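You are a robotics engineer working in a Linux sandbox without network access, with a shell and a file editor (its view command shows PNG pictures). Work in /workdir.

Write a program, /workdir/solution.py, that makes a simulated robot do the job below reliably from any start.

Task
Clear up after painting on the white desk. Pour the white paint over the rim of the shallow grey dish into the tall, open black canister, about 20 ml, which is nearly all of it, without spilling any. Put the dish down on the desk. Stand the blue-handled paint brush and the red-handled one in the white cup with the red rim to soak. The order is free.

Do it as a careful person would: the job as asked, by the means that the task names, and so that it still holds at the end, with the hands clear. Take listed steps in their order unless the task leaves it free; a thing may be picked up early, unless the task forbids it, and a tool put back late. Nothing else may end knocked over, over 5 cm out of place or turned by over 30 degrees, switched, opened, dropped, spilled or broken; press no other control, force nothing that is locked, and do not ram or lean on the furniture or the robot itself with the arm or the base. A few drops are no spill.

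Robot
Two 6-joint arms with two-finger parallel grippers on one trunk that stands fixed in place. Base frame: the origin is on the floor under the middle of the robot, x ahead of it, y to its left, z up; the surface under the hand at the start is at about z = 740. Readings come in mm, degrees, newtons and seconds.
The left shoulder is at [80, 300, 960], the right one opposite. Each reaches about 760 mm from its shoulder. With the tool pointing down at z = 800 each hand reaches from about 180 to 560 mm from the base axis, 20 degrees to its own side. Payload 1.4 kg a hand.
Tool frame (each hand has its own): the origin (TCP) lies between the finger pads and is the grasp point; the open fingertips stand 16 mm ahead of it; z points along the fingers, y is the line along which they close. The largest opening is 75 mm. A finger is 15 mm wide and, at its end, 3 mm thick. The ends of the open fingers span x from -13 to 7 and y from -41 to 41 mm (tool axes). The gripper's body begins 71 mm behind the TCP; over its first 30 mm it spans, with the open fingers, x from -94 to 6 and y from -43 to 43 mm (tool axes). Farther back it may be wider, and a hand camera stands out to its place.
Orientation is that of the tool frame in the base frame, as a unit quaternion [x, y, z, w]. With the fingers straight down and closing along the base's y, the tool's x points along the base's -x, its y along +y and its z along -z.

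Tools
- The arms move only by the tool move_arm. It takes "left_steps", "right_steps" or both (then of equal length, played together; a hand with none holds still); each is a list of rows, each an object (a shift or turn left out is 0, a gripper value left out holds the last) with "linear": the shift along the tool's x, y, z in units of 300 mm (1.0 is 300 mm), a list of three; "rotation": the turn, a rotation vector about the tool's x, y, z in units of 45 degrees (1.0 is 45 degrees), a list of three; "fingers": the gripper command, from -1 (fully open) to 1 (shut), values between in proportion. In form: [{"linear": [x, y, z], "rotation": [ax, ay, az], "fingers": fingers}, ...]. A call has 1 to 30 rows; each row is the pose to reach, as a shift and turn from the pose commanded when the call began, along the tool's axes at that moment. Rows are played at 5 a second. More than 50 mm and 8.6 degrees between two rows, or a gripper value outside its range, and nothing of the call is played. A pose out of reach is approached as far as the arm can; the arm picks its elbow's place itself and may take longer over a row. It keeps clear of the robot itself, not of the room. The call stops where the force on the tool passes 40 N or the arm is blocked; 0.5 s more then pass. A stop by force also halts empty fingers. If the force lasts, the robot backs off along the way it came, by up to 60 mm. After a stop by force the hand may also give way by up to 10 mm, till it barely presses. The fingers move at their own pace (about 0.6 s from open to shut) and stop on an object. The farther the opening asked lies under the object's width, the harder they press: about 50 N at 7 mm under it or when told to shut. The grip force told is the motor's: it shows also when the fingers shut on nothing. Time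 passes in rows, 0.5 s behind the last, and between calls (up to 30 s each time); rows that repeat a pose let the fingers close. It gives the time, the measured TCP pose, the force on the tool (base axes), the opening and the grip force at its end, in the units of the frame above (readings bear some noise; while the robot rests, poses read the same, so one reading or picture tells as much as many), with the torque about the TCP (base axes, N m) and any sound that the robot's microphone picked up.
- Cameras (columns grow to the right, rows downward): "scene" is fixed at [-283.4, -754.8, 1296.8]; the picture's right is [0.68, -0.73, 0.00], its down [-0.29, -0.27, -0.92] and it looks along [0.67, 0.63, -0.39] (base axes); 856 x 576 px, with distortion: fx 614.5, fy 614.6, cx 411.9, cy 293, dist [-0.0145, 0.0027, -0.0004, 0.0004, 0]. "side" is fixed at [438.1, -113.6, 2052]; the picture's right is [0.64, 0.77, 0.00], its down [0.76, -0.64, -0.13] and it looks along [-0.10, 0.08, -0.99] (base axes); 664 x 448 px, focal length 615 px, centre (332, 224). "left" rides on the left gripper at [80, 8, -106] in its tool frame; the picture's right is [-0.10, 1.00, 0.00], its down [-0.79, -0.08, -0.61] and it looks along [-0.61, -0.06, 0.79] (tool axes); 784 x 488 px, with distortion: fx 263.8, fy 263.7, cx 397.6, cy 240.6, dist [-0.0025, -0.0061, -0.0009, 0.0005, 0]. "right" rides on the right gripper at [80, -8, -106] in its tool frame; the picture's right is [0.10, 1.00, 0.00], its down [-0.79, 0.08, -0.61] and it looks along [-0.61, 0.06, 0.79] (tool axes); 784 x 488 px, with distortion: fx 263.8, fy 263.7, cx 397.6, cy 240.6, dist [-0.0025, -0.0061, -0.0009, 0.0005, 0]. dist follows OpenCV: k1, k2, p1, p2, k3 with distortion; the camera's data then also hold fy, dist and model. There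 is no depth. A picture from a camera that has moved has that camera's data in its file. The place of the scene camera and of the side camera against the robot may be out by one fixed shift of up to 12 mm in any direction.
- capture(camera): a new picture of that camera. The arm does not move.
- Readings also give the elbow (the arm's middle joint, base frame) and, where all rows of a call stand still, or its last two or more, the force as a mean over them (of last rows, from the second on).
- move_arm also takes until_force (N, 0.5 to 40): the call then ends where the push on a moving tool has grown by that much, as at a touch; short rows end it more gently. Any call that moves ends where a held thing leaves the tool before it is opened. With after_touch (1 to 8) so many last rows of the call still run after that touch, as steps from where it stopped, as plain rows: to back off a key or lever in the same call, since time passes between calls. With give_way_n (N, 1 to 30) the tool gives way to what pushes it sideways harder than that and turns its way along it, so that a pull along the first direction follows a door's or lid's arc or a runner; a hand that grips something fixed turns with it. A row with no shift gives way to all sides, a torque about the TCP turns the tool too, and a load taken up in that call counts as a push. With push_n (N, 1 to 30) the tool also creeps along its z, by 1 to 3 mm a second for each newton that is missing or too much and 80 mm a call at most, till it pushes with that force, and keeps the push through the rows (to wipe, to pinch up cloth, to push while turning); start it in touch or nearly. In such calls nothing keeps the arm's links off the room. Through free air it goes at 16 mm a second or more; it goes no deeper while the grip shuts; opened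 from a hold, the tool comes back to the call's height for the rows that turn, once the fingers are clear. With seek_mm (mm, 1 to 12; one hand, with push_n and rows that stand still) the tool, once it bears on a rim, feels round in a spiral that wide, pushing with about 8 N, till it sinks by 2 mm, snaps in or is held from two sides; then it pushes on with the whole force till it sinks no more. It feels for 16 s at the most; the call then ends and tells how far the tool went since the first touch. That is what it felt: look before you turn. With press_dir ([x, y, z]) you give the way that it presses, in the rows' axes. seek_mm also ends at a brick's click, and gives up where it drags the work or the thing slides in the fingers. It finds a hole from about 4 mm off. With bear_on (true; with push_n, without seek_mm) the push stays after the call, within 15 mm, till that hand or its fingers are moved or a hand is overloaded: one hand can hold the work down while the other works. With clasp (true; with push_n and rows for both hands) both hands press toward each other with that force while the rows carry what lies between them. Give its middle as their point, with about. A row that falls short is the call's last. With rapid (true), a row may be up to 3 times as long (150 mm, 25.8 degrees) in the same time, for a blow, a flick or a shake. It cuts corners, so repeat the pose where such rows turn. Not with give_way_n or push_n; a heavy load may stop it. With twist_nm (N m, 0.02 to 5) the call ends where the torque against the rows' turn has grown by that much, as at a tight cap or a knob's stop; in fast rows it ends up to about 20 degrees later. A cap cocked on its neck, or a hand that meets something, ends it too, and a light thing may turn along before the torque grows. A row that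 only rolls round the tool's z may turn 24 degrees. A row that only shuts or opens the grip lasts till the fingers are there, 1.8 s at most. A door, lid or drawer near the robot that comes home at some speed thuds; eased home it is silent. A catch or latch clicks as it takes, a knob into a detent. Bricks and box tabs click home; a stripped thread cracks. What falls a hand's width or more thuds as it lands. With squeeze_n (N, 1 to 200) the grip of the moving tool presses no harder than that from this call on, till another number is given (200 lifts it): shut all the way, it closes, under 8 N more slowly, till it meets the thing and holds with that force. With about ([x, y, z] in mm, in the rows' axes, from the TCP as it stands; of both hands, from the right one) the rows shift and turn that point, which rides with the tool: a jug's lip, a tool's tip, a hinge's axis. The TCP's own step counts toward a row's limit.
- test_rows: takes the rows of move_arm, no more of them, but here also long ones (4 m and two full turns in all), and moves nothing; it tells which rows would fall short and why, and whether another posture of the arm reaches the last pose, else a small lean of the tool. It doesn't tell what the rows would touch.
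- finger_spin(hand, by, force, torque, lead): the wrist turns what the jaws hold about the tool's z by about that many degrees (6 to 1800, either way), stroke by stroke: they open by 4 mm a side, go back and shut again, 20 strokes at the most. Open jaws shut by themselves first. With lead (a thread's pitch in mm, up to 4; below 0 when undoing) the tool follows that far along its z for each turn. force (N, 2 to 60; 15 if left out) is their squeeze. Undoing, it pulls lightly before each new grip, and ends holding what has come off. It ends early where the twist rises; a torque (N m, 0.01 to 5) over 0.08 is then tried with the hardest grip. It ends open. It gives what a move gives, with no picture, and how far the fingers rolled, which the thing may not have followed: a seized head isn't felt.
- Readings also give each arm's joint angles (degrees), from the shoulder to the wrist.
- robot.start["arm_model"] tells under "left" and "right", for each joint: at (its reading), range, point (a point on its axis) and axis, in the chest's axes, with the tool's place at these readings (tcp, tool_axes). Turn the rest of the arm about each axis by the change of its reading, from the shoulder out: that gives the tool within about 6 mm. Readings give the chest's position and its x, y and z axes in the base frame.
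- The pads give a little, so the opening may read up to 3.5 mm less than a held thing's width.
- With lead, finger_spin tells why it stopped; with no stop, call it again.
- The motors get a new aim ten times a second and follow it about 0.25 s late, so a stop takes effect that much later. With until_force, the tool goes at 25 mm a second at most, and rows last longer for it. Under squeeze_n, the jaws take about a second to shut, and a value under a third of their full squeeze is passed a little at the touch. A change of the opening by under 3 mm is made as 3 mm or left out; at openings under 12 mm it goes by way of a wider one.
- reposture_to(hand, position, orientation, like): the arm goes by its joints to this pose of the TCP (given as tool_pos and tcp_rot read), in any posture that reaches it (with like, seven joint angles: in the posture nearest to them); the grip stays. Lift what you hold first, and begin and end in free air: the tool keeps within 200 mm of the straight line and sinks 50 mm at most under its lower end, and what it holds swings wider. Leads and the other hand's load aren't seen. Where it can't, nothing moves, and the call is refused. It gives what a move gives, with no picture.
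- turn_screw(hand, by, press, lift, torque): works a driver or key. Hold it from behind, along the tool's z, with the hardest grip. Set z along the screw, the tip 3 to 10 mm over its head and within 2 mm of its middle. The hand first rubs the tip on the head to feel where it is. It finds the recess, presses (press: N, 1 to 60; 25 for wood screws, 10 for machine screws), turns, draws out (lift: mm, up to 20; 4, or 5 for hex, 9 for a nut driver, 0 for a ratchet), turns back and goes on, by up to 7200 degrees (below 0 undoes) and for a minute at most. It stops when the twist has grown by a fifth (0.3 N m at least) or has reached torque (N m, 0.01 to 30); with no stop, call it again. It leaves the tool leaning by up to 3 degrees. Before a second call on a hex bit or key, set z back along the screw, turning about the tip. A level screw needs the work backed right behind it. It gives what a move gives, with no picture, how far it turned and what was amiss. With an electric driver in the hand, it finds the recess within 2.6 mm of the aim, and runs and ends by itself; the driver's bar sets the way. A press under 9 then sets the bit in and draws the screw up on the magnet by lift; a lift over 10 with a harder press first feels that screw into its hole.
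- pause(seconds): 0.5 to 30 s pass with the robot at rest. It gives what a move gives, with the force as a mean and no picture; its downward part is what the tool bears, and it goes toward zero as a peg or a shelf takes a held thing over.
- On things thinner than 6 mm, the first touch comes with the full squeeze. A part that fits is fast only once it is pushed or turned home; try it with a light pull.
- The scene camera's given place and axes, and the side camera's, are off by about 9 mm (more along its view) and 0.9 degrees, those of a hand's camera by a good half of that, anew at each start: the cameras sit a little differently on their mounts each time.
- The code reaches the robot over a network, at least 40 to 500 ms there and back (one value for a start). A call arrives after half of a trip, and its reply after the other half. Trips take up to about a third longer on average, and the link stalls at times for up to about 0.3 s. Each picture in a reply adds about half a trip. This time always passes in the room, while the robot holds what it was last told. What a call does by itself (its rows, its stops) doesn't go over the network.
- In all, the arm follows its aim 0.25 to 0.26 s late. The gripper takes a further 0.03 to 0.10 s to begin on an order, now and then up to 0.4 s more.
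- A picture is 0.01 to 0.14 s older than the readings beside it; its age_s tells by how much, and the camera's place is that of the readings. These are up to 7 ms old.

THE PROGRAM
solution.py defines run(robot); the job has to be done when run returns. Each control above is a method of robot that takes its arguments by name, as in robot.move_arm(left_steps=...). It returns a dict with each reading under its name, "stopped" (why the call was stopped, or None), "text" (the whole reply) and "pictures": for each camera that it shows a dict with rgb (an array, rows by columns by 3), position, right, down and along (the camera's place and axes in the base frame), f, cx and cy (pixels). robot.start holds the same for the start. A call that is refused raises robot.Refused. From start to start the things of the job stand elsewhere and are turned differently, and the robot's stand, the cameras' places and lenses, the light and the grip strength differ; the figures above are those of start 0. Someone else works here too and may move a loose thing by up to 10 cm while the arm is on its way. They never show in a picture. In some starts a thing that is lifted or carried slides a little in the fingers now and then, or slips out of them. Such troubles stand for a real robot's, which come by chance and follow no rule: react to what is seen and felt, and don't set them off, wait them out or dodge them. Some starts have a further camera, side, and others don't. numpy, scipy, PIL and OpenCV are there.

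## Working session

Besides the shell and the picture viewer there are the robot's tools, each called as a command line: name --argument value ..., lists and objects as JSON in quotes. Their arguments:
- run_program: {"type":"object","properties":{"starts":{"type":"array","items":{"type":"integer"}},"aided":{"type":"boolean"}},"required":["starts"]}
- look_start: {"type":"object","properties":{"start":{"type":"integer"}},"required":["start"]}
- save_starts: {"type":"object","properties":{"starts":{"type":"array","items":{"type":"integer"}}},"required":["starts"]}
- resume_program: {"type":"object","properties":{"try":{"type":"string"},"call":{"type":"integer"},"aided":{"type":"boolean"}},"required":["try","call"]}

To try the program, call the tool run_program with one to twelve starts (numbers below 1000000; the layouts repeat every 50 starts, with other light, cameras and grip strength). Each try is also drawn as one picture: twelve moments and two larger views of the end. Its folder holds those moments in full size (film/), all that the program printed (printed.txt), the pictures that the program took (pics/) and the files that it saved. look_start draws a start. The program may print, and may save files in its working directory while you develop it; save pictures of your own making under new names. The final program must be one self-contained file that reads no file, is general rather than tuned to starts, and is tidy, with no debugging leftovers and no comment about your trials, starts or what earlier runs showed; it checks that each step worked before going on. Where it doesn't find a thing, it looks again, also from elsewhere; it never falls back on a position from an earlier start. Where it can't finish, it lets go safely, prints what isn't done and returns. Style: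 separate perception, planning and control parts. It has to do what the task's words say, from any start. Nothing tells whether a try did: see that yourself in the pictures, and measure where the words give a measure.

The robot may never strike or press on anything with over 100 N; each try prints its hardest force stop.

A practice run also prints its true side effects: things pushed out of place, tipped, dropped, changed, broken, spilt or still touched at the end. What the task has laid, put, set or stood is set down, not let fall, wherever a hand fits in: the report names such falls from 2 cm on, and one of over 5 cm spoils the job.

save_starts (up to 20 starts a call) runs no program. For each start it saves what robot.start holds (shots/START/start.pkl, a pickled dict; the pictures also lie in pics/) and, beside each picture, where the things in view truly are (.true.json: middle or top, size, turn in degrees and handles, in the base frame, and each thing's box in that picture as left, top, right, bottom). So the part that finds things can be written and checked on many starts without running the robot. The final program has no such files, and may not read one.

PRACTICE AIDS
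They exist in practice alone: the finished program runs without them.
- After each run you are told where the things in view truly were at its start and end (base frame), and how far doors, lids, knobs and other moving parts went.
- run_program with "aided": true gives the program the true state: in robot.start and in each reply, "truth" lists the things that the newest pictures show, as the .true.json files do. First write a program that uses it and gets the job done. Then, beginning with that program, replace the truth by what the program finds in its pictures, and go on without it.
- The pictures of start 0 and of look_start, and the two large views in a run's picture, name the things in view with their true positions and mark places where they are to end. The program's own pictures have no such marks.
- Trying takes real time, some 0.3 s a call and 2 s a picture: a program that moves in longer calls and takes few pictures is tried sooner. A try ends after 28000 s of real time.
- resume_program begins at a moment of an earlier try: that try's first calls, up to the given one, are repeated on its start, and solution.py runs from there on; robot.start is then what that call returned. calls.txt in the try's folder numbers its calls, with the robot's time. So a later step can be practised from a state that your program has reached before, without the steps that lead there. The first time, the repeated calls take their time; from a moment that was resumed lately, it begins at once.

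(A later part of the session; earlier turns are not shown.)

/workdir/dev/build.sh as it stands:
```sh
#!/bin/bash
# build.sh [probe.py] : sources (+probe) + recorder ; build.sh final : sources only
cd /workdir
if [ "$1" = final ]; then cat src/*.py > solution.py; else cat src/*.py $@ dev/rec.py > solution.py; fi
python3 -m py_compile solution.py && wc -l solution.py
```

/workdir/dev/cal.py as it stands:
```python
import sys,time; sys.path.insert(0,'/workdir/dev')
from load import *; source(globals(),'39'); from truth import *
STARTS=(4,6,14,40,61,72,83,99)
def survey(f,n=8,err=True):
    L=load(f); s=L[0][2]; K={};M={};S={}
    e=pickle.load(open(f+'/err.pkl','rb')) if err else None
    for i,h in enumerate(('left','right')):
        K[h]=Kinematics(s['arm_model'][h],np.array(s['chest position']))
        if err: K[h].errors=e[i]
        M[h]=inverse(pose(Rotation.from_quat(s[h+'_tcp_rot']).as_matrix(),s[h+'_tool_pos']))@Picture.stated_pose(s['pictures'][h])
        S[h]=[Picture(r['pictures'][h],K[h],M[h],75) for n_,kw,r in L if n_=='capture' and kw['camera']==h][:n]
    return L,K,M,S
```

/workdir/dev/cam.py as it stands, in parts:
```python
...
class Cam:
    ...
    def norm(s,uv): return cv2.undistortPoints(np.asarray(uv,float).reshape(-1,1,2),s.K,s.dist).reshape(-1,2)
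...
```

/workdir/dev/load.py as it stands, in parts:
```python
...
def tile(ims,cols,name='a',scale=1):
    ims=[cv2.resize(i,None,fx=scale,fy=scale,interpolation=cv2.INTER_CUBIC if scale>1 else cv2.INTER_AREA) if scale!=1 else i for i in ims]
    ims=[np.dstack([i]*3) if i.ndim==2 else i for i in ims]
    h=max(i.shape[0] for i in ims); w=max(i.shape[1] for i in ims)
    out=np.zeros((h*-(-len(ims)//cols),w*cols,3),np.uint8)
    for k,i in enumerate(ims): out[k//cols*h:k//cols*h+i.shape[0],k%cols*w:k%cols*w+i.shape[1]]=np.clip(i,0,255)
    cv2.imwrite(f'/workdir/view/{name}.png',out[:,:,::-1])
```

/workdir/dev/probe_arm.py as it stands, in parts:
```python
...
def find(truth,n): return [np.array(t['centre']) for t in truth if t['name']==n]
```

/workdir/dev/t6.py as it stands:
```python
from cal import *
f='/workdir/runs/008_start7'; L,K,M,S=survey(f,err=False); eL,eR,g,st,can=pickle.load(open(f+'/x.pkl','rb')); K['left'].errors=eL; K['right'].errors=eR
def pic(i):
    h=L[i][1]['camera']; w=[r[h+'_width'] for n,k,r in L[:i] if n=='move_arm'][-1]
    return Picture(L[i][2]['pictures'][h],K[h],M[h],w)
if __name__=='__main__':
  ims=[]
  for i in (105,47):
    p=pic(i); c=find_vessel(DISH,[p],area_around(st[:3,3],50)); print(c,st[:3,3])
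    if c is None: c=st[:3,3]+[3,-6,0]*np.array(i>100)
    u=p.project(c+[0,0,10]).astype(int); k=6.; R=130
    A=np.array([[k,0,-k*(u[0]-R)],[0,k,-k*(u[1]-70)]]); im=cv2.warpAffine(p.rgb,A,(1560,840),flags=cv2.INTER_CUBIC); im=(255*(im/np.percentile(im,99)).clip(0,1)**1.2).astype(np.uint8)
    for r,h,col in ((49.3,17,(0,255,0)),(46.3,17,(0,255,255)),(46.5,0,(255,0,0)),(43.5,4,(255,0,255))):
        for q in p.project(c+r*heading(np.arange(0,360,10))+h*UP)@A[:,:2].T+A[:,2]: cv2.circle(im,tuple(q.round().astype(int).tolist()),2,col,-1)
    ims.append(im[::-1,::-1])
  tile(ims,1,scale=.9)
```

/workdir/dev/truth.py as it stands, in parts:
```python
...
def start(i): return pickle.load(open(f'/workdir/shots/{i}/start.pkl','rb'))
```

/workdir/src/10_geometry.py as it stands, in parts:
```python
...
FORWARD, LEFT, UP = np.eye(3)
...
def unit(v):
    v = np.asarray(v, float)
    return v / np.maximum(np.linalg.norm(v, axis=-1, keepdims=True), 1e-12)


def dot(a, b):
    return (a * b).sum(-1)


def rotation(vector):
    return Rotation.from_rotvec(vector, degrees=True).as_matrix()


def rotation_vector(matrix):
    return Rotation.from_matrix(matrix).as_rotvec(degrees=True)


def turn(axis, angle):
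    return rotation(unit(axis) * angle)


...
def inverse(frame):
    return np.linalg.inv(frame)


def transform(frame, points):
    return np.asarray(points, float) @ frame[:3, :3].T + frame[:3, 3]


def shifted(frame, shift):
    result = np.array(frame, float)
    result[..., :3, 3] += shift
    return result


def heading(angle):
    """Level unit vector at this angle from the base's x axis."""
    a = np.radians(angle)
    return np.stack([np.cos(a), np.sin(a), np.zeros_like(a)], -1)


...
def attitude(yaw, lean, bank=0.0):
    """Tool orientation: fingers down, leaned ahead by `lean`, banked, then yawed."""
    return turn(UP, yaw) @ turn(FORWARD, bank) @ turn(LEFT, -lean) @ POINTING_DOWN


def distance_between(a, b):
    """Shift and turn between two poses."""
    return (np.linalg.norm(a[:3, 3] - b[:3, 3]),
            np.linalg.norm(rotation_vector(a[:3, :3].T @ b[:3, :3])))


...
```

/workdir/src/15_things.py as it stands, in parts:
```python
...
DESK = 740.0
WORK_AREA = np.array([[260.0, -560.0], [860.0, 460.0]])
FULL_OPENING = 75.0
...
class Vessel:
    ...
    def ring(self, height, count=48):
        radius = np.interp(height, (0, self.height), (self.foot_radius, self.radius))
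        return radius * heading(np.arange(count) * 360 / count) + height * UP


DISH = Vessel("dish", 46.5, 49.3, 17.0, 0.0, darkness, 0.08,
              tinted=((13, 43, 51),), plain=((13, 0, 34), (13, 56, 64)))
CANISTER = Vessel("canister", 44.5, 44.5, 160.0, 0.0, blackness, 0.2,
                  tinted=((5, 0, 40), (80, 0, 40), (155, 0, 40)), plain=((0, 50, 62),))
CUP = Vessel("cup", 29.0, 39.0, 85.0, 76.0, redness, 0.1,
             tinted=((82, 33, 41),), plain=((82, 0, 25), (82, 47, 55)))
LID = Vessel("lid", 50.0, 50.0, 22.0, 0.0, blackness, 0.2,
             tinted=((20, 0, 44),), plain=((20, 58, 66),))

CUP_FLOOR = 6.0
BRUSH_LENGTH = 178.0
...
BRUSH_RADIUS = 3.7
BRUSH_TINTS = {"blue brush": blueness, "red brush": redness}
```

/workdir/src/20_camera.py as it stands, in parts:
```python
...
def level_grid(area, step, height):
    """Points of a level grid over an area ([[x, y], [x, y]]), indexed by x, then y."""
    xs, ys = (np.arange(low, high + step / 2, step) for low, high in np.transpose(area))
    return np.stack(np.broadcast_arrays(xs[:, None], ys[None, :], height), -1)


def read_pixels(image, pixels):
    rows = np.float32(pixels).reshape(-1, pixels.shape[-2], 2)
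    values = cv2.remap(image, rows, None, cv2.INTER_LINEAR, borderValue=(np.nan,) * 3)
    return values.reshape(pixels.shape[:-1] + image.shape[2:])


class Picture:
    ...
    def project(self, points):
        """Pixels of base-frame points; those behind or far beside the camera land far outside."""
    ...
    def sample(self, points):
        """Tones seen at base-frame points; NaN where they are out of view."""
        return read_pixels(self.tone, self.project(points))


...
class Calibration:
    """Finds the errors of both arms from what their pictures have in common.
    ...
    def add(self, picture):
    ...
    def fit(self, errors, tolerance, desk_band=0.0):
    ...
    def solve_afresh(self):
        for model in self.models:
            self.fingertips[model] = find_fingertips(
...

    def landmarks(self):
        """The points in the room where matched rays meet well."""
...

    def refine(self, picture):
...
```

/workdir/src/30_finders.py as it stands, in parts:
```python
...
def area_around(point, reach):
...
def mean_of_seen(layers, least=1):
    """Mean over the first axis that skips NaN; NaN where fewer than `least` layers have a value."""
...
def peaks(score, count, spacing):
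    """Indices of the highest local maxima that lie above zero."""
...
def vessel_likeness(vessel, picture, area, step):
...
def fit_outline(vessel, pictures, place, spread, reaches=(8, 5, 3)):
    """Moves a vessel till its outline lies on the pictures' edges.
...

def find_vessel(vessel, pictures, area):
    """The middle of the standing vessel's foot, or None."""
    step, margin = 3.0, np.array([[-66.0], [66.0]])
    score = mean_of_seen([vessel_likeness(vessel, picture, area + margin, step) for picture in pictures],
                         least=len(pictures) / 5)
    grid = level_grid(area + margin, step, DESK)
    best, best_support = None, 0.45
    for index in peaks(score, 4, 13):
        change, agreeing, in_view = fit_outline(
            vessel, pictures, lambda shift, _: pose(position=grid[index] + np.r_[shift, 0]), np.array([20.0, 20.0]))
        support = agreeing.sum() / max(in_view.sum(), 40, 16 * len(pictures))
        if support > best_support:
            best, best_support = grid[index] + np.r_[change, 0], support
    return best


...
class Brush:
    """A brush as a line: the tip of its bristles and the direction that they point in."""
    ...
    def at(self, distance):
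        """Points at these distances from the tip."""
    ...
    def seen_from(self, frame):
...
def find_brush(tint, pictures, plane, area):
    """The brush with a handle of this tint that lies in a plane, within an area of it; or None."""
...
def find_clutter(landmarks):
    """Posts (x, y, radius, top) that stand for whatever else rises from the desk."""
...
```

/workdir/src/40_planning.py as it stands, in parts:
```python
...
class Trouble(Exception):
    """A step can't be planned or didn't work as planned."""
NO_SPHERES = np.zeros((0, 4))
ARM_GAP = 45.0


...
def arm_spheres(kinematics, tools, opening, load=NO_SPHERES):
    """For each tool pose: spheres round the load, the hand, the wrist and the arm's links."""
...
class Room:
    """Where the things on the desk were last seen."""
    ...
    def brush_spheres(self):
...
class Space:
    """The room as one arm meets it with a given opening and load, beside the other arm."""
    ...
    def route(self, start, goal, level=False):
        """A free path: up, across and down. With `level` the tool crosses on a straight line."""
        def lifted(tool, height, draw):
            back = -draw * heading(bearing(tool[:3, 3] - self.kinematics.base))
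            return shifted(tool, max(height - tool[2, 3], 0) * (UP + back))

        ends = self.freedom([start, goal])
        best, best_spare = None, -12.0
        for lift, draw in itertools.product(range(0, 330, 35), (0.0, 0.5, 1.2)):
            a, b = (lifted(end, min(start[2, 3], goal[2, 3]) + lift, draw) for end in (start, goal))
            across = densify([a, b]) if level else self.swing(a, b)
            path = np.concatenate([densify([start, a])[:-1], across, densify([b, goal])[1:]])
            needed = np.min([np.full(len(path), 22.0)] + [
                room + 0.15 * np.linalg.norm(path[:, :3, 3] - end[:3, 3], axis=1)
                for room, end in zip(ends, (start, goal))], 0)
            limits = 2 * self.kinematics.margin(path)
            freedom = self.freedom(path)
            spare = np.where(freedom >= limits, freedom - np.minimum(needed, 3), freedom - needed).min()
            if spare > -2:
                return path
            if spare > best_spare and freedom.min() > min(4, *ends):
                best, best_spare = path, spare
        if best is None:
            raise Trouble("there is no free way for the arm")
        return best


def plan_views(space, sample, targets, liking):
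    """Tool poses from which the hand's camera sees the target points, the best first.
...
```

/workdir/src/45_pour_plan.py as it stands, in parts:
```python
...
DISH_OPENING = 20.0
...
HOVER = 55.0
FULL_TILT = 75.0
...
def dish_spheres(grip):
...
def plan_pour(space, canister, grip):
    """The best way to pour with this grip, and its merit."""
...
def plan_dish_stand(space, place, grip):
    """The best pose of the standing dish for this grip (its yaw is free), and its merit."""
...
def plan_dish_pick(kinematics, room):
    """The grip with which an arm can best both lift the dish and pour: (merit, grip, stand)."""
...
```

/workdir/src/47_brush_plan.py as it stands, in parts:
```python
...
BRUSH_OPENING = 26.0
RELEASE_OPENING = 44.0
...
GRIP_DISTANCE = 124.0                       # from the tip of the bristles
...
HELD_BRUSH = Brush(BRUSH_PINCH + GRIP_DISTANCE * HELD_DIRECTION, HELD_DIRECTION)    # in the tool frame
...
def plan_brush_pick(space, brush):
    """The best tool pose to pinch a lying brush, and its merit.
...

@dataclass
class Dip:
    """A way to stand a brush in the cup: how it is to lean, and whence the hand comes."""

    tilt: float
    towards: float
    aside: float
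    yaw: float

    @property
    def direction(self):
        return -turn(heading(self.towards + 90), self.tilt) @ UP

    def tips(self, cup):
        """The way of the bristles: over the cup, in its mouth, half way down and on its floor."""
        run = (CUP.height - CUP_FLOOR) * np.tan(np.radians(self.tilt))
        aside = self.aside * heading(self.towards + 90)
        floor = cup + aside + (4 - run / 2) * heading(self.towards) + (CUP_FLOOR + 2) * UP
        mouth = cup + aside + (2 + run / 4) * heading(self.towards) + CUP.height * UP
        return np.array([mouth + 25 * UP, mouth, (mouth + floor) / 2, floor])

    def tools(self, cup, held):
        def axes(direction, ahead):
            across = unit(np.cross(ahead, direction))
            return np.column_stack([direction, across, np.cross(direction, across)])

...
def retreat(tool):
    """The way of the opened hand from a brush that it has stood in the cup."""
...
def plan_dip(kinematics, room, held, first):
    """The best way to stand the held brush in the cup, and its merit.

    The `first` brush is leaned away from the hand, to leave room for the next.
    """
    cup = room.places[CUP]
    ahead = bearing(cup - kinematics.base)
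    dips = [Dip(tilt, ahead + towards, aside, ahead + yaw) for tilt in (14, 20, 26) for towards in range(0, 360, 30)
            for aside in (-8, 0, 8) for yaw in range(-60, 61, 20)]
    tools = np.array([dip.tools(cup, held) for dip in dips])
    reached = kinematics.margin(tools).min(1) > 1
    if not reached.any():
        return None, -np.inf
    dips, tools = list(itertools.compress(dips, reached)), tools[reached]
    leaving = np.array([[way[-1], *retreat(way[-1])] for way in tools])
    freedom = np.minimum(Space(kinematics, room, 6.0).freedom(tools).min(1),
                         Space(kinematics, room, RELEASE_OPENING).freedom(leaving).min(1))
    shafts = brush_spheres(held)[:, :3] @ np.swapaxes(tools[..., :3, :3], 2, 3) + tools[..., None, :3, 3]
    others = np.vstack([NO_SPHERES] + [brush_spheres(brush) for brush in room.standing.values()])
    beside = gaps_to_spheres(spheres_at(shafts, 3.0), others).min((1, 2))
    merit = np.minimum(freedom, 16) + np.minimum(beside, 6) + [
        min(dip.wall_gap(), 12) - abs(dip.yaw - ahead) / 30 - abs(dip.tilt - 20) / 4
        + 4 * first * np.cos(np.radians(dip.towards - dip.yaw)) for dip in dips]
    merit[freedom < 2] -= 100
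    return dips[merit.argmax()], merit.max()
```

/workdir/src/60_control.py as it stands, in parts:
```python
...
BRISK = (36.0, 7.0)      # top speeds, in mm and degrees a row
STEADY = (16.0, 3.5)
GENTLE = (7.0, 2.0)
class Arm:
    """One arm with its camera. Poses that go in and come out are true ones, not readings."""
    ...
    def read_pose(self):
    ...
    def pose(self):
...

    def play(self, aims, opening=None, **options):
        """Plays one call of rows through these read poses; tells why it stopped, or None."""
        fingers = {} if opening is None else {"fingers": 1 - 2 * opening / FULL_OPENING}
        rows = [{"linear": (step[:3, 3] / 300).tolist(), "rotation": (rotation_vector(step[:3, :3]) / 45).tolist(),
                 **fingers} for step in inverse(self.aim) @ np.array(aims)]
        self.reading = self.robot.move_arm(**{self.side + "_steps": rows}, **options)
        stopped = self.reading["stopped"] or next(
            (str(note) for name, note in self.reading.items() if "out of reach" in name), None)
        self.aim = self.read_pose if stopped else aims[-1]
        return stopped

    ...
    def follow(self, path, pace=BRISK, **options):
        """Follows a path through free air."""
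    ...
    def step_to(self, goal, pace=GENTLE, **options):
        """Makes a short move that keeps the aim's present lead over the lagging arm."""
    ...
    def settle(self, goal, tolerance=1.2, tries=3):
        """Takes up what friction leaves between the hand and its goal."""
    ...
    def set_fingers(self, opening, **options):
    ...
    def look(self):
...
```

View /workdir/view/a.png

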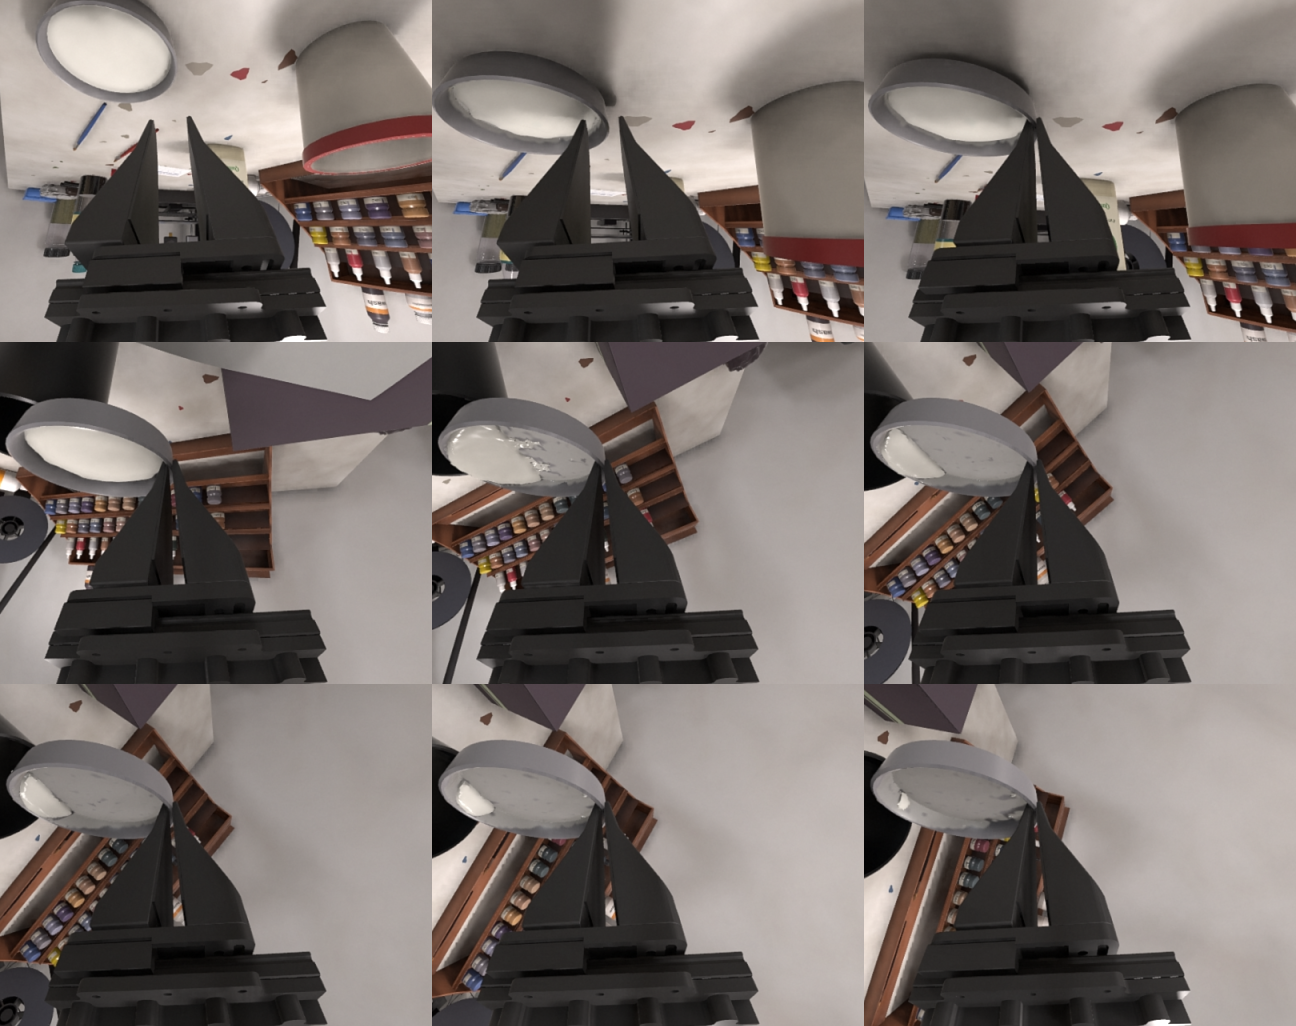

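```bash
cd /workdir && cat > src/35_held.py <<'EOF'
# ======================================================================================
# Perception: things in the hand and in the cup
# ======================================================================================

def best_change(score, spread, rounds=7, count=2400, kept=40):
    """The change within about `spread` with the highest score, by ever finer sampling."""
    random = np.random.default_rng(0)
    best = np.zeros((1, len(spread)))
    for level in range(rounds):
        jitter = np.multiply(spread, 0.55**level) * random.standard_normal((count, len(spread)))
        trials = np.vstack([best, best[random.integers(len(best), size=count)] + jitter])
        scores = np.nan_to_num(score(trials), nan=-1.0)
        best = trials[np.argsort(-scores)[:kept]]
    return best[0], scores.max()


def changed(points, pivot, changes):
    """Points after each change: a turn (rotation vector) about the pivot, then a shift."""
    return (points - pivot) @ np.swapaxes(rotation(changes[:, :3]), 1, 2) + pivot + changes[:, None, 3:]


def find_held_dish(picture, grip):
    """The tool's pose in the frame of the dish that it holds about as in `grip`, or None."""
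    frame = picture.tool @ inverse(grip)
    around = heading(np.arange(0, 360, 7.5))
    facing = dot(around, transform(inverse(frame), picture.eye) - DISH.foot_radius * around) > 15
    rings = ((around, DISH_RIM[1], DISH.height), (around, DISH_RIM[0], DISH.height),
             (around[facing], DISH.foot_radius, 0.0))
    points = np.vstack([radius * ring + height * UP for ring, radius, height in rings])
    ahead = points + np.cross(UP, unit(points * (1, 1, 0)))
    shades = np.log(picture.tone + 0.1)
    slopes = [cv2.Sobel(shades, -1, *order, scale=1 / 8) for order in ((1, 0), (0, 1))]
    pivot = grip[:3, 3]
    spread = np.array([3.0, 9.0, 4.0, 1.0, 1.0, 3.5])

    def score(changes):
        pixels, next_pixels = (picture.project(transform(frame, changed(p, pivot, changes))) for p in (points, ahead))
        tx, ty = np.moveaxis(unit(next_pixels - pixels)[..., None], 2, 0)
        gx, gy = (read_pixels(slope, pixels) for slope in slopes)
        across, along = (np.abs(slope).mean(-1) for slope in (gx * ty - gy * tx, gx * tx + gy * ty))
        edges = np.nan_to_num(np.maximum(across - 2 * along, 0))
        return (edges / (edges + 0.02)).mean(1) - 0.004 * dot(changes / spread, changes / spread)

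    change, support = best_change(score, spread)
    moved = pose(rotation(change[:3]), changed(np.zeros((1, 3)), pivot, change[None])[0, 0])
    return inverse(moved) @ grip if support > 0.3 else None


def paint_cover(picture, grip):
    """The share of the held dish's floor that is white with paint."""
    grid = level_grid(area_around(np.zeros(2), 42), 1.5, DISH_FLOOR + 2).reshape(-1, 3)
    grid = grid[np.hypot(grid[:, 0], grid[:, 1]) < 42]
    eye = transform(grip, transform(inverse(picture.tool), picture.eye))
    at_rim = grid + (eye - grid) * (DISH.height - grid[0, 2]) / (eye[2] - grid[0, 2])
    grid = grid[np.hypot(at_rim[:, 0], at_rim[:, 1]) < DISH_RIM[0] - 1]
    light = picture.sample(transform(picture.tool @ inverse(grip), grid)).mean(-1)
    light = light[np.isfinite(light)]
    return np.mean(light > 1.2 * np.percentile(light, 30))


def streaks(tint, picture):
    """How far the tint stands out in a picture in narrow streaks, from 0 to 1."""
    layer = np.float32(tint(picture.tone))
    return np.clip((layer - cv2.morphologyEx(np.nan_to_num(layer), cv2.MORPH_OPEN, np.ones((21, 21), np.uint8))) / 0.3, 0, 1)


def find_standing_brush(tint, pictures, cup):
    """The brush with a handle of this tint that stands in the cup, bristles down; or None."""
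    layers = [streaks(tint, picture) for picture in pictures]
    stations = np.linspace(105, BRUSH_LENGTH - 5, 14)[:, None]

    def lines(changes):
        tips, mouths = (np.column_stack([part, np.full(len(part), height)]) for part, height in
                        ((changes[:, :2], CUP_FLOOR), (changes[:, 2:], CUP.height)))
        return cup + tips, unit(tips - mouths)

    def score(changes):
        tips, directions = lines(changes)
        points = tips[:, None] - stations * directions[:, None]
        marks = np.hstack([read_pixels(layer, picture.project(points)) for layer, picture in zip(layers, pictures)])
        inside = (np.hypot(*changes[:, :2].T) < CUP.foot_radius) & (np.hypot(*changes[:, 2:].T) < CUP.radius - 2)
        return inside * np.nansum(marks, 1) / np.maximum(np.isfinite(marks).sum(1), 0.7 * marks.shape[1])

    change, support = best_change(score, (16.0, 16.0, 24.0, 24.0), count=6000)
    return Brush(*(part[0] for part in lines(change[None]))) if support > 0.6 else None


EOF
python3 - <<'EOF'
p='/workdir/src/15_things.py'; s=open(p).read()
s=s.replace("CUP_FLOOR = 6.0","DISH_RIM = (46.8, 49.8)     # inner and outer radius\nDISH_FLOOR = 4.5\nCUP_FLOOR = 6.0")
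open(p,'w').write(s)
EOF
cat > dev/t9.py <<'EOF'
from t6 import *
src=open('/workdir/src/35_held.py').read().replace("    moved = pose(","    print(change,round(support,2),end=' ')\n    moved = pose("); exec(src)
ims=[]
for i in [47, 50, 53, 63, 66, 69, 72, 75, 78, 81, 84, 87, 90, 93, 97]:
    p=pic(i); t=time.time(); print(i,end=' '); h=find_held_dish(p,g); print(None if h is None else round(paint_cover(p,h),3),round(time.time()-t,1))
    if i in(53,63,75,84,93,97) and h is not None:
        F=p.tool@inverse(h); k=2.5; A=np.array([[k,0,-k*170],[0,k,-k*110]]); im=cv2.warpAffine(p.rgb,A,(600,380),flags=cv2.INTER_CUBIC)
        for r,hh,col in ((49.8,17,(0,255,0)),(46.8,17,(0,255,255)),(46.5,0,(255,0,0))):
            for q in p.project(transform(F,r*heading(np.arange(0,360,10))+hh*UP))@A[:,:2].T+A[:,2]: cv2.circle(im,tuple(q.round().astype(int).tolist()),1,col,-1)
        ims.append(im)
tile(ims,3,scale=.9)
EOF
rm -f view/*.png; cd dev && python3 t9.py
```

```text
47 [-1.3  0.7 -0.3 -0.9  1.3  0.5] 0.54 0.38 0.4
50 [-0.5 -0.2  3.3  0.5 -0.2  1.7] 0.45 0.427 0.5
53 [-0.8 -0.1  3.4  0.4 -0.5  1.2] 0.46 0.395 0.5
63 [ 0.7 -0.1  3.3  0.  -0.4  1.4] 0.54 0.0 0.4
66 [ 0.8 -0.1  2.1  0.4 -0.2  1.9] 0.53 0.0 0.5
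69 [ 1.4 -0.1  0.8  1.3  0.3  2.4] 0.49 0.0 0.4
72 [ 0.8 -0.2  4.3 -0.4 -1.2  0.7] 0.5 0.061 0.4
75 [ 1.5 -0.4  4.7 -0.9 -0.6  1.6] 0.47 0.346 0.4
78 [ 1.1 -0.4  4.  -0.2 -0.7  1.3] 0.48 0.192 0.4
81 [ 1.3 -0.1  3.7 -0.1 -0.4  1.5] 0.48 0.109 0.4
84 [ 1.   0.2  1.2  1.6 -0.2  1.5] 0.47 0.073 0.4
87 [ 1.  -0.1  2.2  0.5  0.1  2. ] 0.47 0.043 0.4
90 [ 1.3 -0.3  1.9  0.7  0.2  2.4] 0.44 0.015 0.4
93 [ 1.5 -0.1  0.9  1.5 -0.5  2.3] 0.46 0.015 0.4
97 [ 1.  -0.2  2.1  0.9 -0.2  1.6] 0.53 0.425 0.4
```

View /workdir/view/a.png

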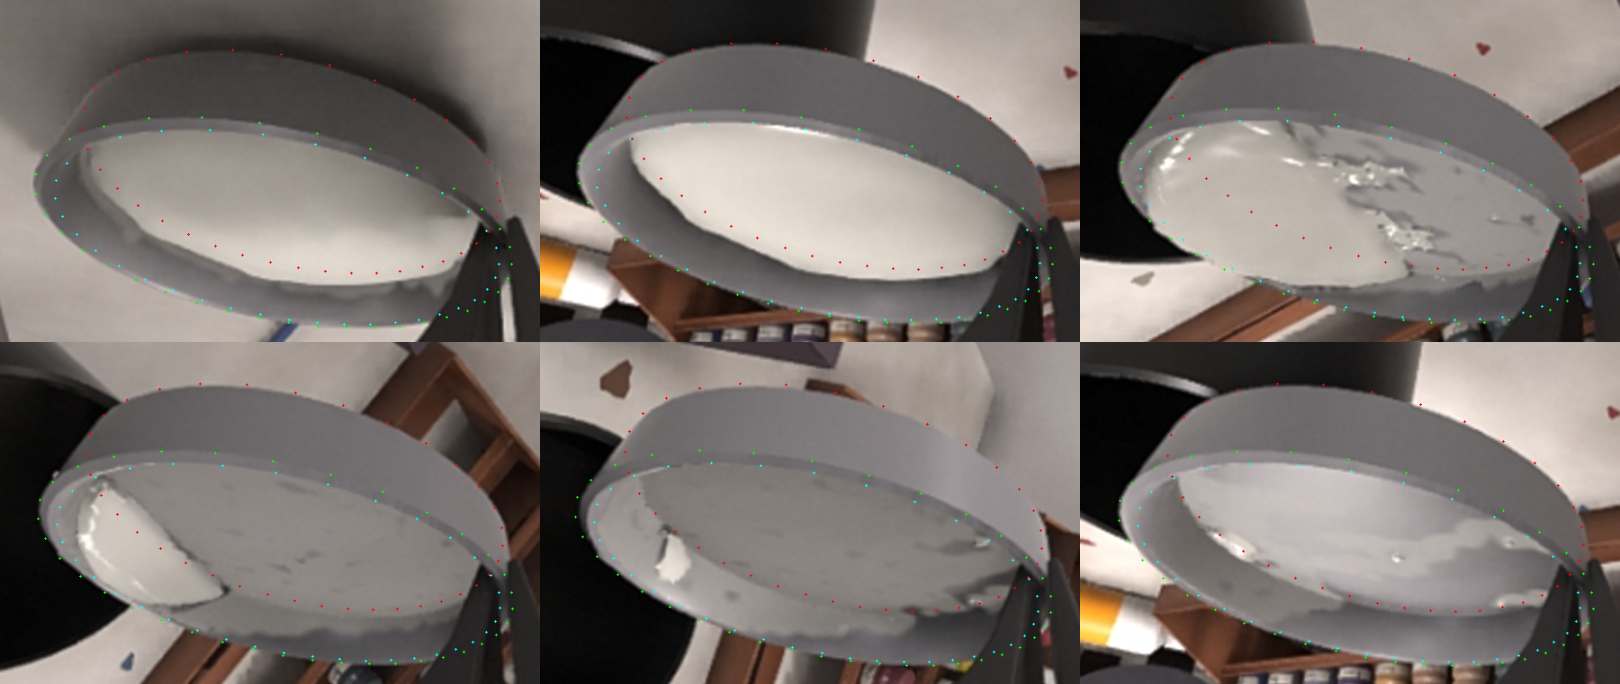

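```bash
cd /workdir && python3 - <<'EOF'
p='src/35_held.py'; s=open(p).read()
s=s.replace('''def paint_cover(picture, grip):
    """The share of the held dish's floor that is white with paint."""''','''def paint_left(picture, grip):
    """The ml of paint in the steeply tilted dish, by how much of its floor the pool hides."""''')
s=s.replace("    return np.mean(light > 1.2 * np.percentile(light, 30))","    return 30.0 * np.mean(light > 1.2 * np.percentile(light, 30))")
s+='''def find_held_brush(tint, picture, tool):
    """The brush (tool frame) that another hand's picture shows in the fingers, or None."""
    plane = tool @ pose(turn(FORWARD, 90))
    brush = find_brush(tint, [picture], plane, np.array([[-110.0, -110.0], [150.0, 150.0]]))
    return None if brush is None else brush.seen_from(tool)


'''
open(p,'w').write(s)

p='src/30_finders.py'; s=open(p).read()
old=s[s.index("def find_vessel("):s.index("@dataclass\nclass Brush")]
new='''def fit_vessel(vessel, pictures, guess):
    """The middle of the foot of a vessel that stands near a guess, and the share of outline seen."""
    change, agreeing, in_view = fit_outline(
        vessel, pictures, lambda shift, _: pose(position=guess + np.r_[shift, 0]), np.array([20.0, 20.0]))
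    return guess + np.r_[change, 0], agreeing.sum() / max(in_view.sum(), 40, 16 * len(pictures))


def find_vessel(vessel, pictures, area, guess=None):
    """The middle of the standing vessel's foot, or None."""
    step, margin = 3.0, np.array([[-66.0], [66.0]])
    score = mean_of_seen([vessel_likeness(vessel, picture, area + margin, step) for picture in pictures],
                         least=len(pictures) / 5)
    grid = level_grid(area + margin, step, DESK)
    guesses = [grid[index] for index in peaks(score, 4, 13)] + ([] if guess is None else [guess])
    place, support = max((fit_vessel(vessel, pictures, guess) for guess in guesses),
                         key=lambda fit: fit[1], default=(None, 0))
    return place if support > 0.45 else None


'''
s=s.replace(old,new).replace("    return None\n\n\n\ndef find_clutter","    return None\n\n\ndef find_clutter")
open(p,'w').write(s)

p='src/40_planning.py'; s=open(p).read()
s=s.replace('''        """A free path: up, across and down. With `level` the tool crosses on a straight line."""''','''        """A free path: up, across and down. With `level` the tool crosses on a straight line.

        Long ways lead at the cruising height if they can, over all that may be moved about.
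        """''')
s=s.replace('''        for lift, draw in itertools.product(range(0, 330, 35), (0.0, 0.5, 1.2)):
            a, b = (lifted(end, min(start[2, 3], goal[2, 3]) + lift, draw) for end in (start, goal))''','''        heights = min(start[2, 3], goal[2, 3]) + np.arange(0, 330, 35)
        if np.hypot(*(goal - start)[:2, 3]) > 40:
            heights = sorted(heights, key=lambda height: max(height - CRUISE, 2 * (CRUISE - height)))
        for height, draw in itertools.product(heights, (0.0, 0.5, 1.2)):
            a, b = (lifted(end, height, draw) for end in (start, goal))''')
s=s.replace("ARM_GAP = 45.0","ARM_GAP = 45.0\nCRUISE = DESK + 200.0")
open(p,'w').write(s)

p='src/60_control.py'; s=open(p).read()
s=s.replace('''    def play(self''','''    @property
    def holding(self):
        return 1.2 < self.opening < 12 and self.reading[self.side + "_finger_force"] > 8

    @property
    def body(self):
        return arm_spheres(self.kinematics, self.pose[None], self.opening)[0]

    def play(self''')
open(p,'w').write(s)
EOF
cat > src/70_job.py <<'EOF'
# ======================================================================================
# The job: moving about and keeping track of the things
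# ======================================================================================

# Views of the desk, as (x, y, z, yaw, lean, bank) for the left hand; the right one mirrors them.
SURVEY = ((380, 300, 1010, 0, 15, 0), (400, 170, 1010, -20, 15, 0), (390, 50, 1000, 15, 22, 0),
          (470, 80, 1000, -25, 20, 25), (470, 60, 1000, -25, 45, 0), (400, 50, 1000, -75, 22, 0),
          (450, 120, 1000, -25, 20, -25), (330, 100, 1000, -30, 25, 0))
PARKED = (350, 340, 1020, -10, 15, 0)
DESK_PLANE = pose(position=(0.0, 0.0, DESK + BRUSH_RADIUS))
ATTEMPTS = 5


def station(arm, x, y, z, yaw, lean, bank):
    return pose(attitude(arm.outward * yaw, lean, arm.outward * bank), (x, arm.outward * y, z))


class Workplace:
    """Both arms and the room: travels clear of the things, and looks where they are."""

    def __init__(self, robot):
        self.arms = [Arm(robot, "left"), Arm(robot, "right")]
        self.calibration = Calibration([arm.kinematics for arm in self.arms], [arm.mount for arm in self.arms])
        self.room = Room()

    def other(self, arm):
        return self.arms[arm is self.arms[0]]

    def space(self, arm, load=NO_SPHERES, without=()):
        return Space(arm.kinematics, self.room, arm.opening, load, without, self.other(arm).body)

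    def travel(self, arm, goal, pace=BRISK, load=NO_SPHERES, without=(), level=False):
        """Goes to a pose; before coming down among the things, it looks whether the way is still free."""
        path = self.space(arm, load, without).route(arm.pose, goal, level)
        top = np.flatnonzero(path[:, 2, 3] > path[:, 2, 3].max() - 25)[-1]
        if top > 3 and goal[2, 3] < min(CRUISE, path[top, 2, 3]) - 50:
            arm.follow(path[:top + 1], pace)
            self.glance(arm, without)
            path = self.space(arm, load, without).route(arm.pose, goal, level)
        arm.follow(path, pace)

    def park(self, arm):
        if distance_between(arm.pose, station(arm, *PARKED))[0] > 30:
            self.travel(arm, station(arm, *PARKED))
        if arm.opening < FULL_OPENING - 2:
            arm.set_fingers(FULL_OPENING)

    def survey(self):
        """Views the desk with both hands, calibrates them and finds the things."""
        for arm in self.arms:
            arm.follow([shifted(arm.pose, (station(arm, *PARKED)[2, 3] - arm.pose[2, 3]) * 0.7 * UP)])
        for arm in self.arms:
            for view in SURVEY:
                arm.follow([station(arm, *view)])
                self.calibration.add(arm.look())
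            arm.follow([station(arm, *PARKED)])
        self.calibration.solve_afresh()
        pictures = self.calibration.pictures
        clutter = find_clutter(self.calibration.landmarks())
        for vessel in (DISH, CANISTER, CUP, LID):
            place = find_vessel(vessel, pictures, WORK_AREA)
            if place is not None:
                self.room.places[vessel] = place
                clutter = clutter[np.hypot(*(clutter[:, :2] - place[:2]).T) > vessel.radius + 12]
        self.room.clutter = clutter
        for name, tint in BRUSH_TINTS.items():
            self.room.lying[name] = find_brush(tint, pictures, DESK_PLANE, WORK_AREA)

    def glance(self, arm, without=()):
        """Takes a picture and notes the vessels that it shows to have been moved."""
        picture = arm.look()
        for vessel, known in self.room.places.items():
            if vessel not in without and fit_vessel(vessel, [picture], known)[1] < 0.35:
                place = find_vessel(vessel, [picture], area_around(known, 120))
                if place is not None and fit_vessel(vessel, [picture], place)[1] > 0.6:
                    self.room.places[vessel] = place
        return picture

    def watch(self, arm, targets, keep_off=NO_SPHERES, liking=lambda eyes: 0.0):
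        """Brings a free hand's camera to where it sees the targets and is out of the other's way."""
        sample = next(picture for picture in self.calibration.pictures if picture.kinematics is arm.kinematics)
        space = Space(arm.kinematics, self.room, FULL_OPENING, other_arm=np.vstack([self.other(arm).body, keep_off]))
        for view in plan_views(space, sample, targets, liking)[:6]:
            try:
                path = self.space(arm).route(arm.pose, view)
            except Trouble:
                continue
            arm.follow(path)
            return
        raise Trouble("there is no place to watch from")

    def search(self, what, find):
        """Views the desk anew, from place after place, till `find(pictures)` gives something."""
        pictures = []
        for arm in self.arms:
            if arm.holding or self.other(arm).holding:
                continue
            self.park(self.other(arm))
            self.park(arm)
            for views in (SURVEY[:3], SURVEY[3:6]):
                for view in views:
                    self.travel(arm, station(arm, *view))
                    pictures.append(self.glance(arm))
                found = find(pictures)
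                if found is not None:
                    self.park(arm)
                    return found
        raise Trouble(f"the {what} isn't to be found")

    def place_of(self, vessel):
        if vessel not in self.room.places:
            self.room.places[vessel] = self.search(
                vessel.name, lambda pictures: find_vessel(vessel, pictures, WORK_AREA))
        return self.room.places[vessel]

    def confirm(self, vessel, picture):
        """Notes where a picture shows a vessel, and gives that place."""
        known = self.room.places[vessel]
        place = find_vessel(vessel, [picture], area_around(known, 120), known)
        if place is None:
            raise Lost(vessel)
        self.room.places[vessel] = place
        return place

    def let_go(self, arm):
        """Opens the fingers a little and rises clear of what they held."""
        arm.set_fingers(max(arm.opening, DISH_OPENING))
        if arm.pose[2, 3] < DESK + 80:
            arm.follow([shifted(arm.pose, (DESK + 90 - arm.pose[2, 3]) * UP)], STEADY)


class Lost(Trouble):
    """A vessel doesn't show near the place where it was."""

    def __init__(self, vessel):
        super().__init__(f"the {vessel.name} isn't where it was")
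        self.vessel = vessel


# ======================================================================================
# The job: the paint
# ======================================================================================

class PaintStep:
    """Pours the paint from the dish into the canister and puts the dish down."""

    name = "pouring the paint and putting the dish down"

    def __init__(self, place):
        self.place, self.room = place, place.room
        self.arm = self.grip = self.pour = None
        self.tilt = 0.0
        self.poured = False

    def attempt(self):
        if not self.poured:
            self.pick_up()
            self.carry_to_canister()
            self.empty()
        self.put_down()
        self.check_standing()

    def recover(self):
        self.put_down()

    def travel(self, goal, pace=STEADY):
        self.place.travel(self.arm, goal, pace, dish_spheres(self.grip), (DISH,), level=True)

    def check_grip(self):
        """Looks how the dish sits in the fingers, and gives the picture."""
        picture = self.arm.look()
        grip = find_held_dish(picture, self.grip) if self.arm.holding else None
        if grip is None:
            raise Trouble("the dish isn't held as it should be")
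        self.grip = grip
        return picture

    def pick_up(self):
        self.place.place_of(CANISTER)
        place = self.place.place_of(DISH)
        options = [(plan_dish_pick(arm.kinematics, self.room), arm) for arm in self.place.arms]
        (merit, self.grip, stand), self.arm = max(options, key=lambda option: option[0][0])
        if merit < -50:
            raise Trouble("no hand can both lift the dish and pour from it")
        arm = self.arm
        self.place.park(self.place.other(arm))
        arm.set_fingers(DISH_OPENING)
        self.place.travel(arm, shifted(stand @ self.grip, HOVER * UP))
        picture = self.place.glance(arm)
        self.place.calibration.refine(picture)
        stand[:3, 3] = self.place.confirm(DISH, picture)
        if np.linalg.norm(stand[:3, 3] - place) > 20:
            raise Trouble("the dish has been moved")
        above = shifted(stand @ self.grip, 18 * UP)
        arm.follow([above], STEADY)
        arm.settle(above)
        if np.linalg.norm(self.place.confirm(DISH, arm.look()) - stand[:3, 3]) > 6:
            raise Trouble("the dish has been moved")
        arm.step_to(stand @ self.grip)
        arm.settle(stand @ self.grip)
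        arm.set_fingers(0)
        if not arm.holding:
            raise Trouble("the fingers missed the dish's wall")
        self.grip = inverse(stand) @ arm.pose
        arm.follow([shifted(arm.pose, 35 * UP)], GENTLE)
        self.check_grip()

    def carry_to_canister(self):
        """Brings the level dish over the canister, which the other hand watches."""
        arm, watcher = self.arm, self.place.other(self.arm)
        for _ in range(ATTEMPTS):
            canister = self.room.places[CANISTER]
            self.pour, merit = plan_pour(Space(arm.kinematics, self.room, arm.opening, without=(DISH,)),
                                         canister, self.grip)
            if merit < -50:
                raise Trouble("the canister is out of reach")
            tools = self.pour.tools(canister, self.grip, np.linspace(0, FULL_TILT, 4))
            self.place.park(watcher)
            self.travel(tools[0])
            self.check_grip()
            sweep = arm_spheres(arm.kinematics, tools, arm.opening, dish_spheres(self.grip)).reshape(-1, 4)
            self.place.watch(watcher, canister + np.vstack([CANISTER.ring(20, 6), CANISTER.ring(190, 6)]), sweep)
            if np.linalg.norm(self.place.confirm(CANISTER, watcher.look()) - canister) < 20:
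                return
        raise Trouble("the canister doesn't stay in its place")

    def tilt_to(self, tilt):
        tilts = np.linspace(self.tilt, tilt, 2 + int(abs(tilt - self.tilt) / 10))[1:]
        tools = self.pour.tools(self.room.places[CANISTER], self.grip, tilts)
        self.arm.follow(tools, GENTLE if tilt > self.tilt else STEADY)
        self.tilt = tilt
        self.arm.settle(tools[-1], tolerance=4.0, tries=2)

    def empty(self):
        """Tilts the dish step by step till only a trace of paint is left in it."""
        watcher = self.place.other(self.arm)
        for tilt in (10, 20, 28, 36, 44, 52, 60, 68, FULL_TILT, FULL_TILT, FULL_TILT):
            self.tilt_to(tilt)
            picture = self.check_grip()
            if tilt >= 60 and paint_left(picture, self.grip) < 1.2:
                break
            canister = self.room.places[CANISTER]
            if np.linalg.norm(self.place.confirm(CANISTER, watcher.look()) - canister) > 15:
                self.room.places[CANISTER] = canister
                raise Lost(CANISTER)
        self.poured = True

    def put_down(self):
        """Levels the dish, if it is held, and stands it where it was taken from."""
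        arm = self.arm
        if arm is None:
            return
        if arm.holding:
            if self.tilt:
                self.tilt_to(0)
            self.place.park(self.place.other(arm))
            space = Space(arm.kinematics, self.room, DISH_OPENING, dish_spheres(self.grip), (DISH,))
            stand = plan_dish_stand(space, self.room.places[DISH], self.grip)[0]
            self.travel(shifted(stand @ self.grip, 25 * UP))
            self.grip = find_held_dish(arm.look(), self.grip) if arm.holding else None
            down = shifted(stand @ self.grip, -2.5 * UP)
            arm.follow([down], GENTLE)
            arm.settle(down, tries=2)
        self.tilt = 0.0
        self.place.let_go(arm)

    def check_standing(self):
        self.place.confirm(DISH, self.arm.look())


# ======================================================================================
# The job: the brushes
# ======================================================================================

class BrushStep:
    """Stands one brush in the cup, bristles down."""

    def __init__(self, place, brush):
        self.place, self.room, self.brush, self.tint = place, place.room, brush, BRUSH_TINTS[brush]
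        self.name = f"standing the {brush} in the cup"
        self.arm = None

    def attempt(self):
        self.place.place_of(CUP)
        self.pick_up()
        self.stand_in_cup()

    def recover(self):
        if self.arm is not None:
            self.place.let_go(self.arm)

    def confirm(self, picture):
        """Notes where a picture shows the lying brush, and gives that."""
        known = self.room.lying[self.brush]
        seen = find_brush(self.tint, [picture], DESK_PLANE, area_around(known.at(BRUSH_LENGTH / 2), 190))
        self.room.lying[self.brush] = seen
        if seen is None:
            raise Trouble(f"the {self.brush} isn't where it was")
        return seen

    def pick_up(self):
        if self.room.lying[self.brush] is None:
            self.room.lying[self.brush] = self.place.search(
                self.brush, lambda pictures: find_brush(self.tint, pictures, DESK_PLANE, WORK_AREA))
        known = self.room.lying[self.brush]
        options = [(plan_brush_pick(Space(arm.kinematics, self.room, BRUSH_OPENING), known), arm)
                   for arm in self.place.arms]
        (tool, merit), self.arm = max(options, key=lambda option: option[0][1])
        if merit < -50:
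            raise Trouble(f"no hand reaches the {self.brush}")
        arm = self.arm
        self.place.park(self.place.other(arm))
        arm.set_fingers(BRUSH_OPENING)
        self.place.travel(arm, shifted(tool, 70 * UP))
        picture = self.place.glance(arm)
        self.place.calibration.refine(picture)
        seen = self.confirm(picture)
        if np.linalg.norm(seen.at(np.array([0, 150])) - known.at(np.array([0, 150])), axis=1).max() > 20:
            raise Trouble(f"the {self.brush} has been moved")
        tool = shifted(tool, seen.at(GRIP_DISTANCE) - known.at(GRIP_DISTANCE))
        arm.follow([shifted(tool, 14 * UP)], STEADY)
        arm.settle(shifted(tool, 14 * UP))
        arm.look()
        arm.step_to(shifted(tool, -3 * UP))
        arm.settle(shifted(tool, -3 * UP), tries=2)
        arm.set_fingers(0)
        self.room.lying[self.brush] = None
        if not arm.holding:
            raise Trouble(f"the fingers missed the {self.brush}")
        arm.follow([shifted(tool, 60 * UP)], STEADY)
        arm.look()
        if not arm.holding:
            raise Trouble(f"the {self.brush} slipped out")

    def stand_in_cup(self):
        arm, watcher, held = self.arm, self.place.other(self.arm), HELD_BRUSH
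        for _ in range(ATTEMPTS):
            cup = self.room.places[CUP]
            dip, merit = plan_dip(arm.kinematics, self.room, held, first=not self.room.standing)
            if merit < -50:
                raise Trouble("the cup is out of reach")
            tools = dip.tools(cup, held)
            self.place.park(watcher)
            self.place.travel(arm, tools[0], load=brush_spheres(held))
            sweep = arm_spheres(arm.kinematics, np.vstack([tools, retreat(tools[-1])]), RELEASE_OPENING).reshape(-1, 4)
            targets = np.vstack([cup + CUP.ring(CUP.height, 4), transform(tools[0], held.at(np.arange(30, 190, 30)))])
            self.place.watch(watcher, targets, sweep,
                             lambda eyes: 4 * np.abs(unit(eyes - targets.mean(0)) @ tools[0][:3, 1]))
            picture = watcher.look()
            arm.look()
            seen = find_held_brush(self.tint, picture, arm.pose)
            if seen is None or not arm.holding:
                raise Trouble(f"the {self.brush} isn't held as it should be")
            slid, held = np.linalg.norm(seen.tip - held.tip), seen
            if np.linalg.norm(self.place.confirm(CUP, picture) - cup) < 15 and slid < 25:
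                break
        cup = self.room.places[CUP]
        tools = dip.tools(cup, held)
        arm.follow([shifted(tools[1], 8 * UP)], STEADY)
        arm.settle(shifted(tools[1], 8 * UP), tolerance=2.0)
        watcher.look()
        arm.look()
        for tool in tools[2:]:
            arm.step_to(tool, STEADY)
            arm.settle(tool, tolerance=2.5, tries=1)
        watcher.look()
        arm.set_fingers(RELEASE_OPENING)
        arm.follow(retreat(arm.pose), STEADY)
        pictures = [arm.look(), watcher.look()]
        standing = find_standing_brush(self.tint, pictures, self.place.confirm(CUP, pictures[1]))
        if standing is None:
            raise Trouble(f"the {self.brush} doesn't show in the cup")
        self.room.standing[self.brush] = standing


def carry_out(step, place):
    """Tries a step till it has worked; gives the last trouble if it never does."""
    trouble = None
    for _ in range(ATTEMPTS):
        try:
            step.attempt()
            return None
        except Trouble as error:
            trouble = error
            print(f"{step.name}: {trouble}")
            step.recover()
            if isinstance(error, Lost):
                del place.room.places[error.vessel]
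    return trouble


def run(robot):
    place = Workplace(robot)
    place.survey()
    for step in (PaintStep(place), *(BrushStep(place, brush) for brush in BRUSH_TINTS)):
        trouble = carry_out(step, place)
        if trouble:
            print(f"Not done: {step.name} ({trouble}).")
    for arm in place.arms:
        place.park(arm)
EOF
cat > dev/rec.py <<'EOF'

import pickle as _pickle, time as _time, functools as _ft, sys as _sys
np.set_printoptions(suppress=True,linewidth=170,precision=1)
_S={'n':0,'t':0,'log':open('log.txt','w'),'ev':open('ev.pkl','wb')}
def _log(*a): print(f"[{_S['n']} {_S['t']:.0f}s]",*a,file=_S['log'],flush=True)
class _Recorder:
    def __init__(self, robot):
        self._r = robot; self.start = robot.start; self.Refused = robot.Refused
        self._f = open('rec.pkl', 'wb'); self._dump('start', {}, robot.start)
    def _dump(self, name, kw, r):
        r = dict(r)
        if 'pictures' in r:
            r['pictures'] = {k: {**p, 'rgb': cv2.imencode('.png', p['rgb'])[1]} for k, p in r['pictures'].items()}
        _pickle.dump((name, kw, r), self._f); self._f.flush(); _S['t']=r.get('time',_S['t'])
    def __getattr__(self, name):
        def call(**kw):
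            r = getattr(self._r, name)(**kw); _S['n']+=1; self._dump(name, kw, r)
            odd={k:v for k,v in r.items() if v and (k=='stopped' or 'sound' in k or 'reach' in k)}
            if odd: _log('!!',odd)
            return r
        return call
def _short(v):
    if isinstance(v,Picture): return f'P{v.n}'
    if isinstance(v,Vessel): return v.name
    if isinstance(v,Arm): return v.side
    if isinstance(v,Brush): return f'B({v.tip} {np.round(v.direction*100)})'
    if isinstance(v,np.ndarray): return (f'T({v[:3,3]} {rotation_vector(v[:3,:3]).round()})' if v.shape==(4,4) else str(v) if v.size<7 else f'a{v.shape}')
    if isinstance(v,(list,tuple)): return '['+','.join(_short(x) for x in v[:4])+']'
    if isinstance(v,(float,np.floating)): return f'{v:.2f}'
    if callable(v) and hasattr(v,'__name__'): return v.__name__
    s=str(v); return '' if 'object at' in s else s[:90]
def _plain(v):
    if isinstance(v,Picture): return ('P',v.n,v.side,v.opening,v.kinematics.errors.copy())
    if isinstance(v,(Vessel,)): return ('V',v.name)
    if isinstance(v,Brush): return ('B',v.tip,v.direction)
    if isinstance(v,(list,tuple)): return [_plain(x) for x in v]
    if callable(v): return ('F',getattr(v,'__name__',''))
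    return v if isinstance(v,(np.ndarray,float,int,str,type(None))) else None
def _wrap(f,name,args=True):
    @_ft.wraps(f)
    def g(*a,**k):
        t=_time.process_time(); r=f(*a,**k); t=_time.process_time()-t
        _log(name,*([_short(x) for x in a[:2]] if args else []),'->',_short(r),f'({t:.1f}s)' if t>1 else '')
        if name.startswith(('find','paint')): _pickle.dump((name,_S['n'],_plain(a),_plain(r)),_S['ev']); _S['ev'].flush()
        return r
    return g
for _n in [n for n in list(globals()) if n.startswith(('find_','paint_')) and n not in('find_features','find_fingertips')]: globals()[_n]=_wrap(globals()[_n],_n)
for _n in ('plan_dish_pick','plan_brush_pick','plan_dip'): globals()[_n]=_wrap(globals()[_n],_n,False)
Calibration.solve=_wrap(Calibration.solve,'calibrate',False)
_look=Arm.look
def _look2(self):
    p=_look(self); p.n=_S['n']; p.side=self.side; _pickle.dump(('look',p.n,_plain(p),None),_S['ev']); return p
Arm.look=_look2
_fing=Arm.set_fingers
def _fing2(self,o,**k):
    _fing(self,o,**k); _log('fingers',self.side,o,'->',self.opening,self.reading[self.side+'_finger_force'],'at',self.pose[:3,3],'lead',self.aim[:3,3]-self.read_pose[:3,3])
Arm.set_fingers=_fing2
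_print=print
def print(*a,**k):
    if 'file' not in k: _log('##',*a); _print(f"[{_S['n']}]",*a)
    else: _print(*a,**k)
_run = run
def run(robot):
    _run(_Recorder(robot)); _print('calls',_S['n'],'t',_S['t'],'cpu',round(_time.process_time()))
EOF
dev/build.sh
```

```text
1690 solution.py
```

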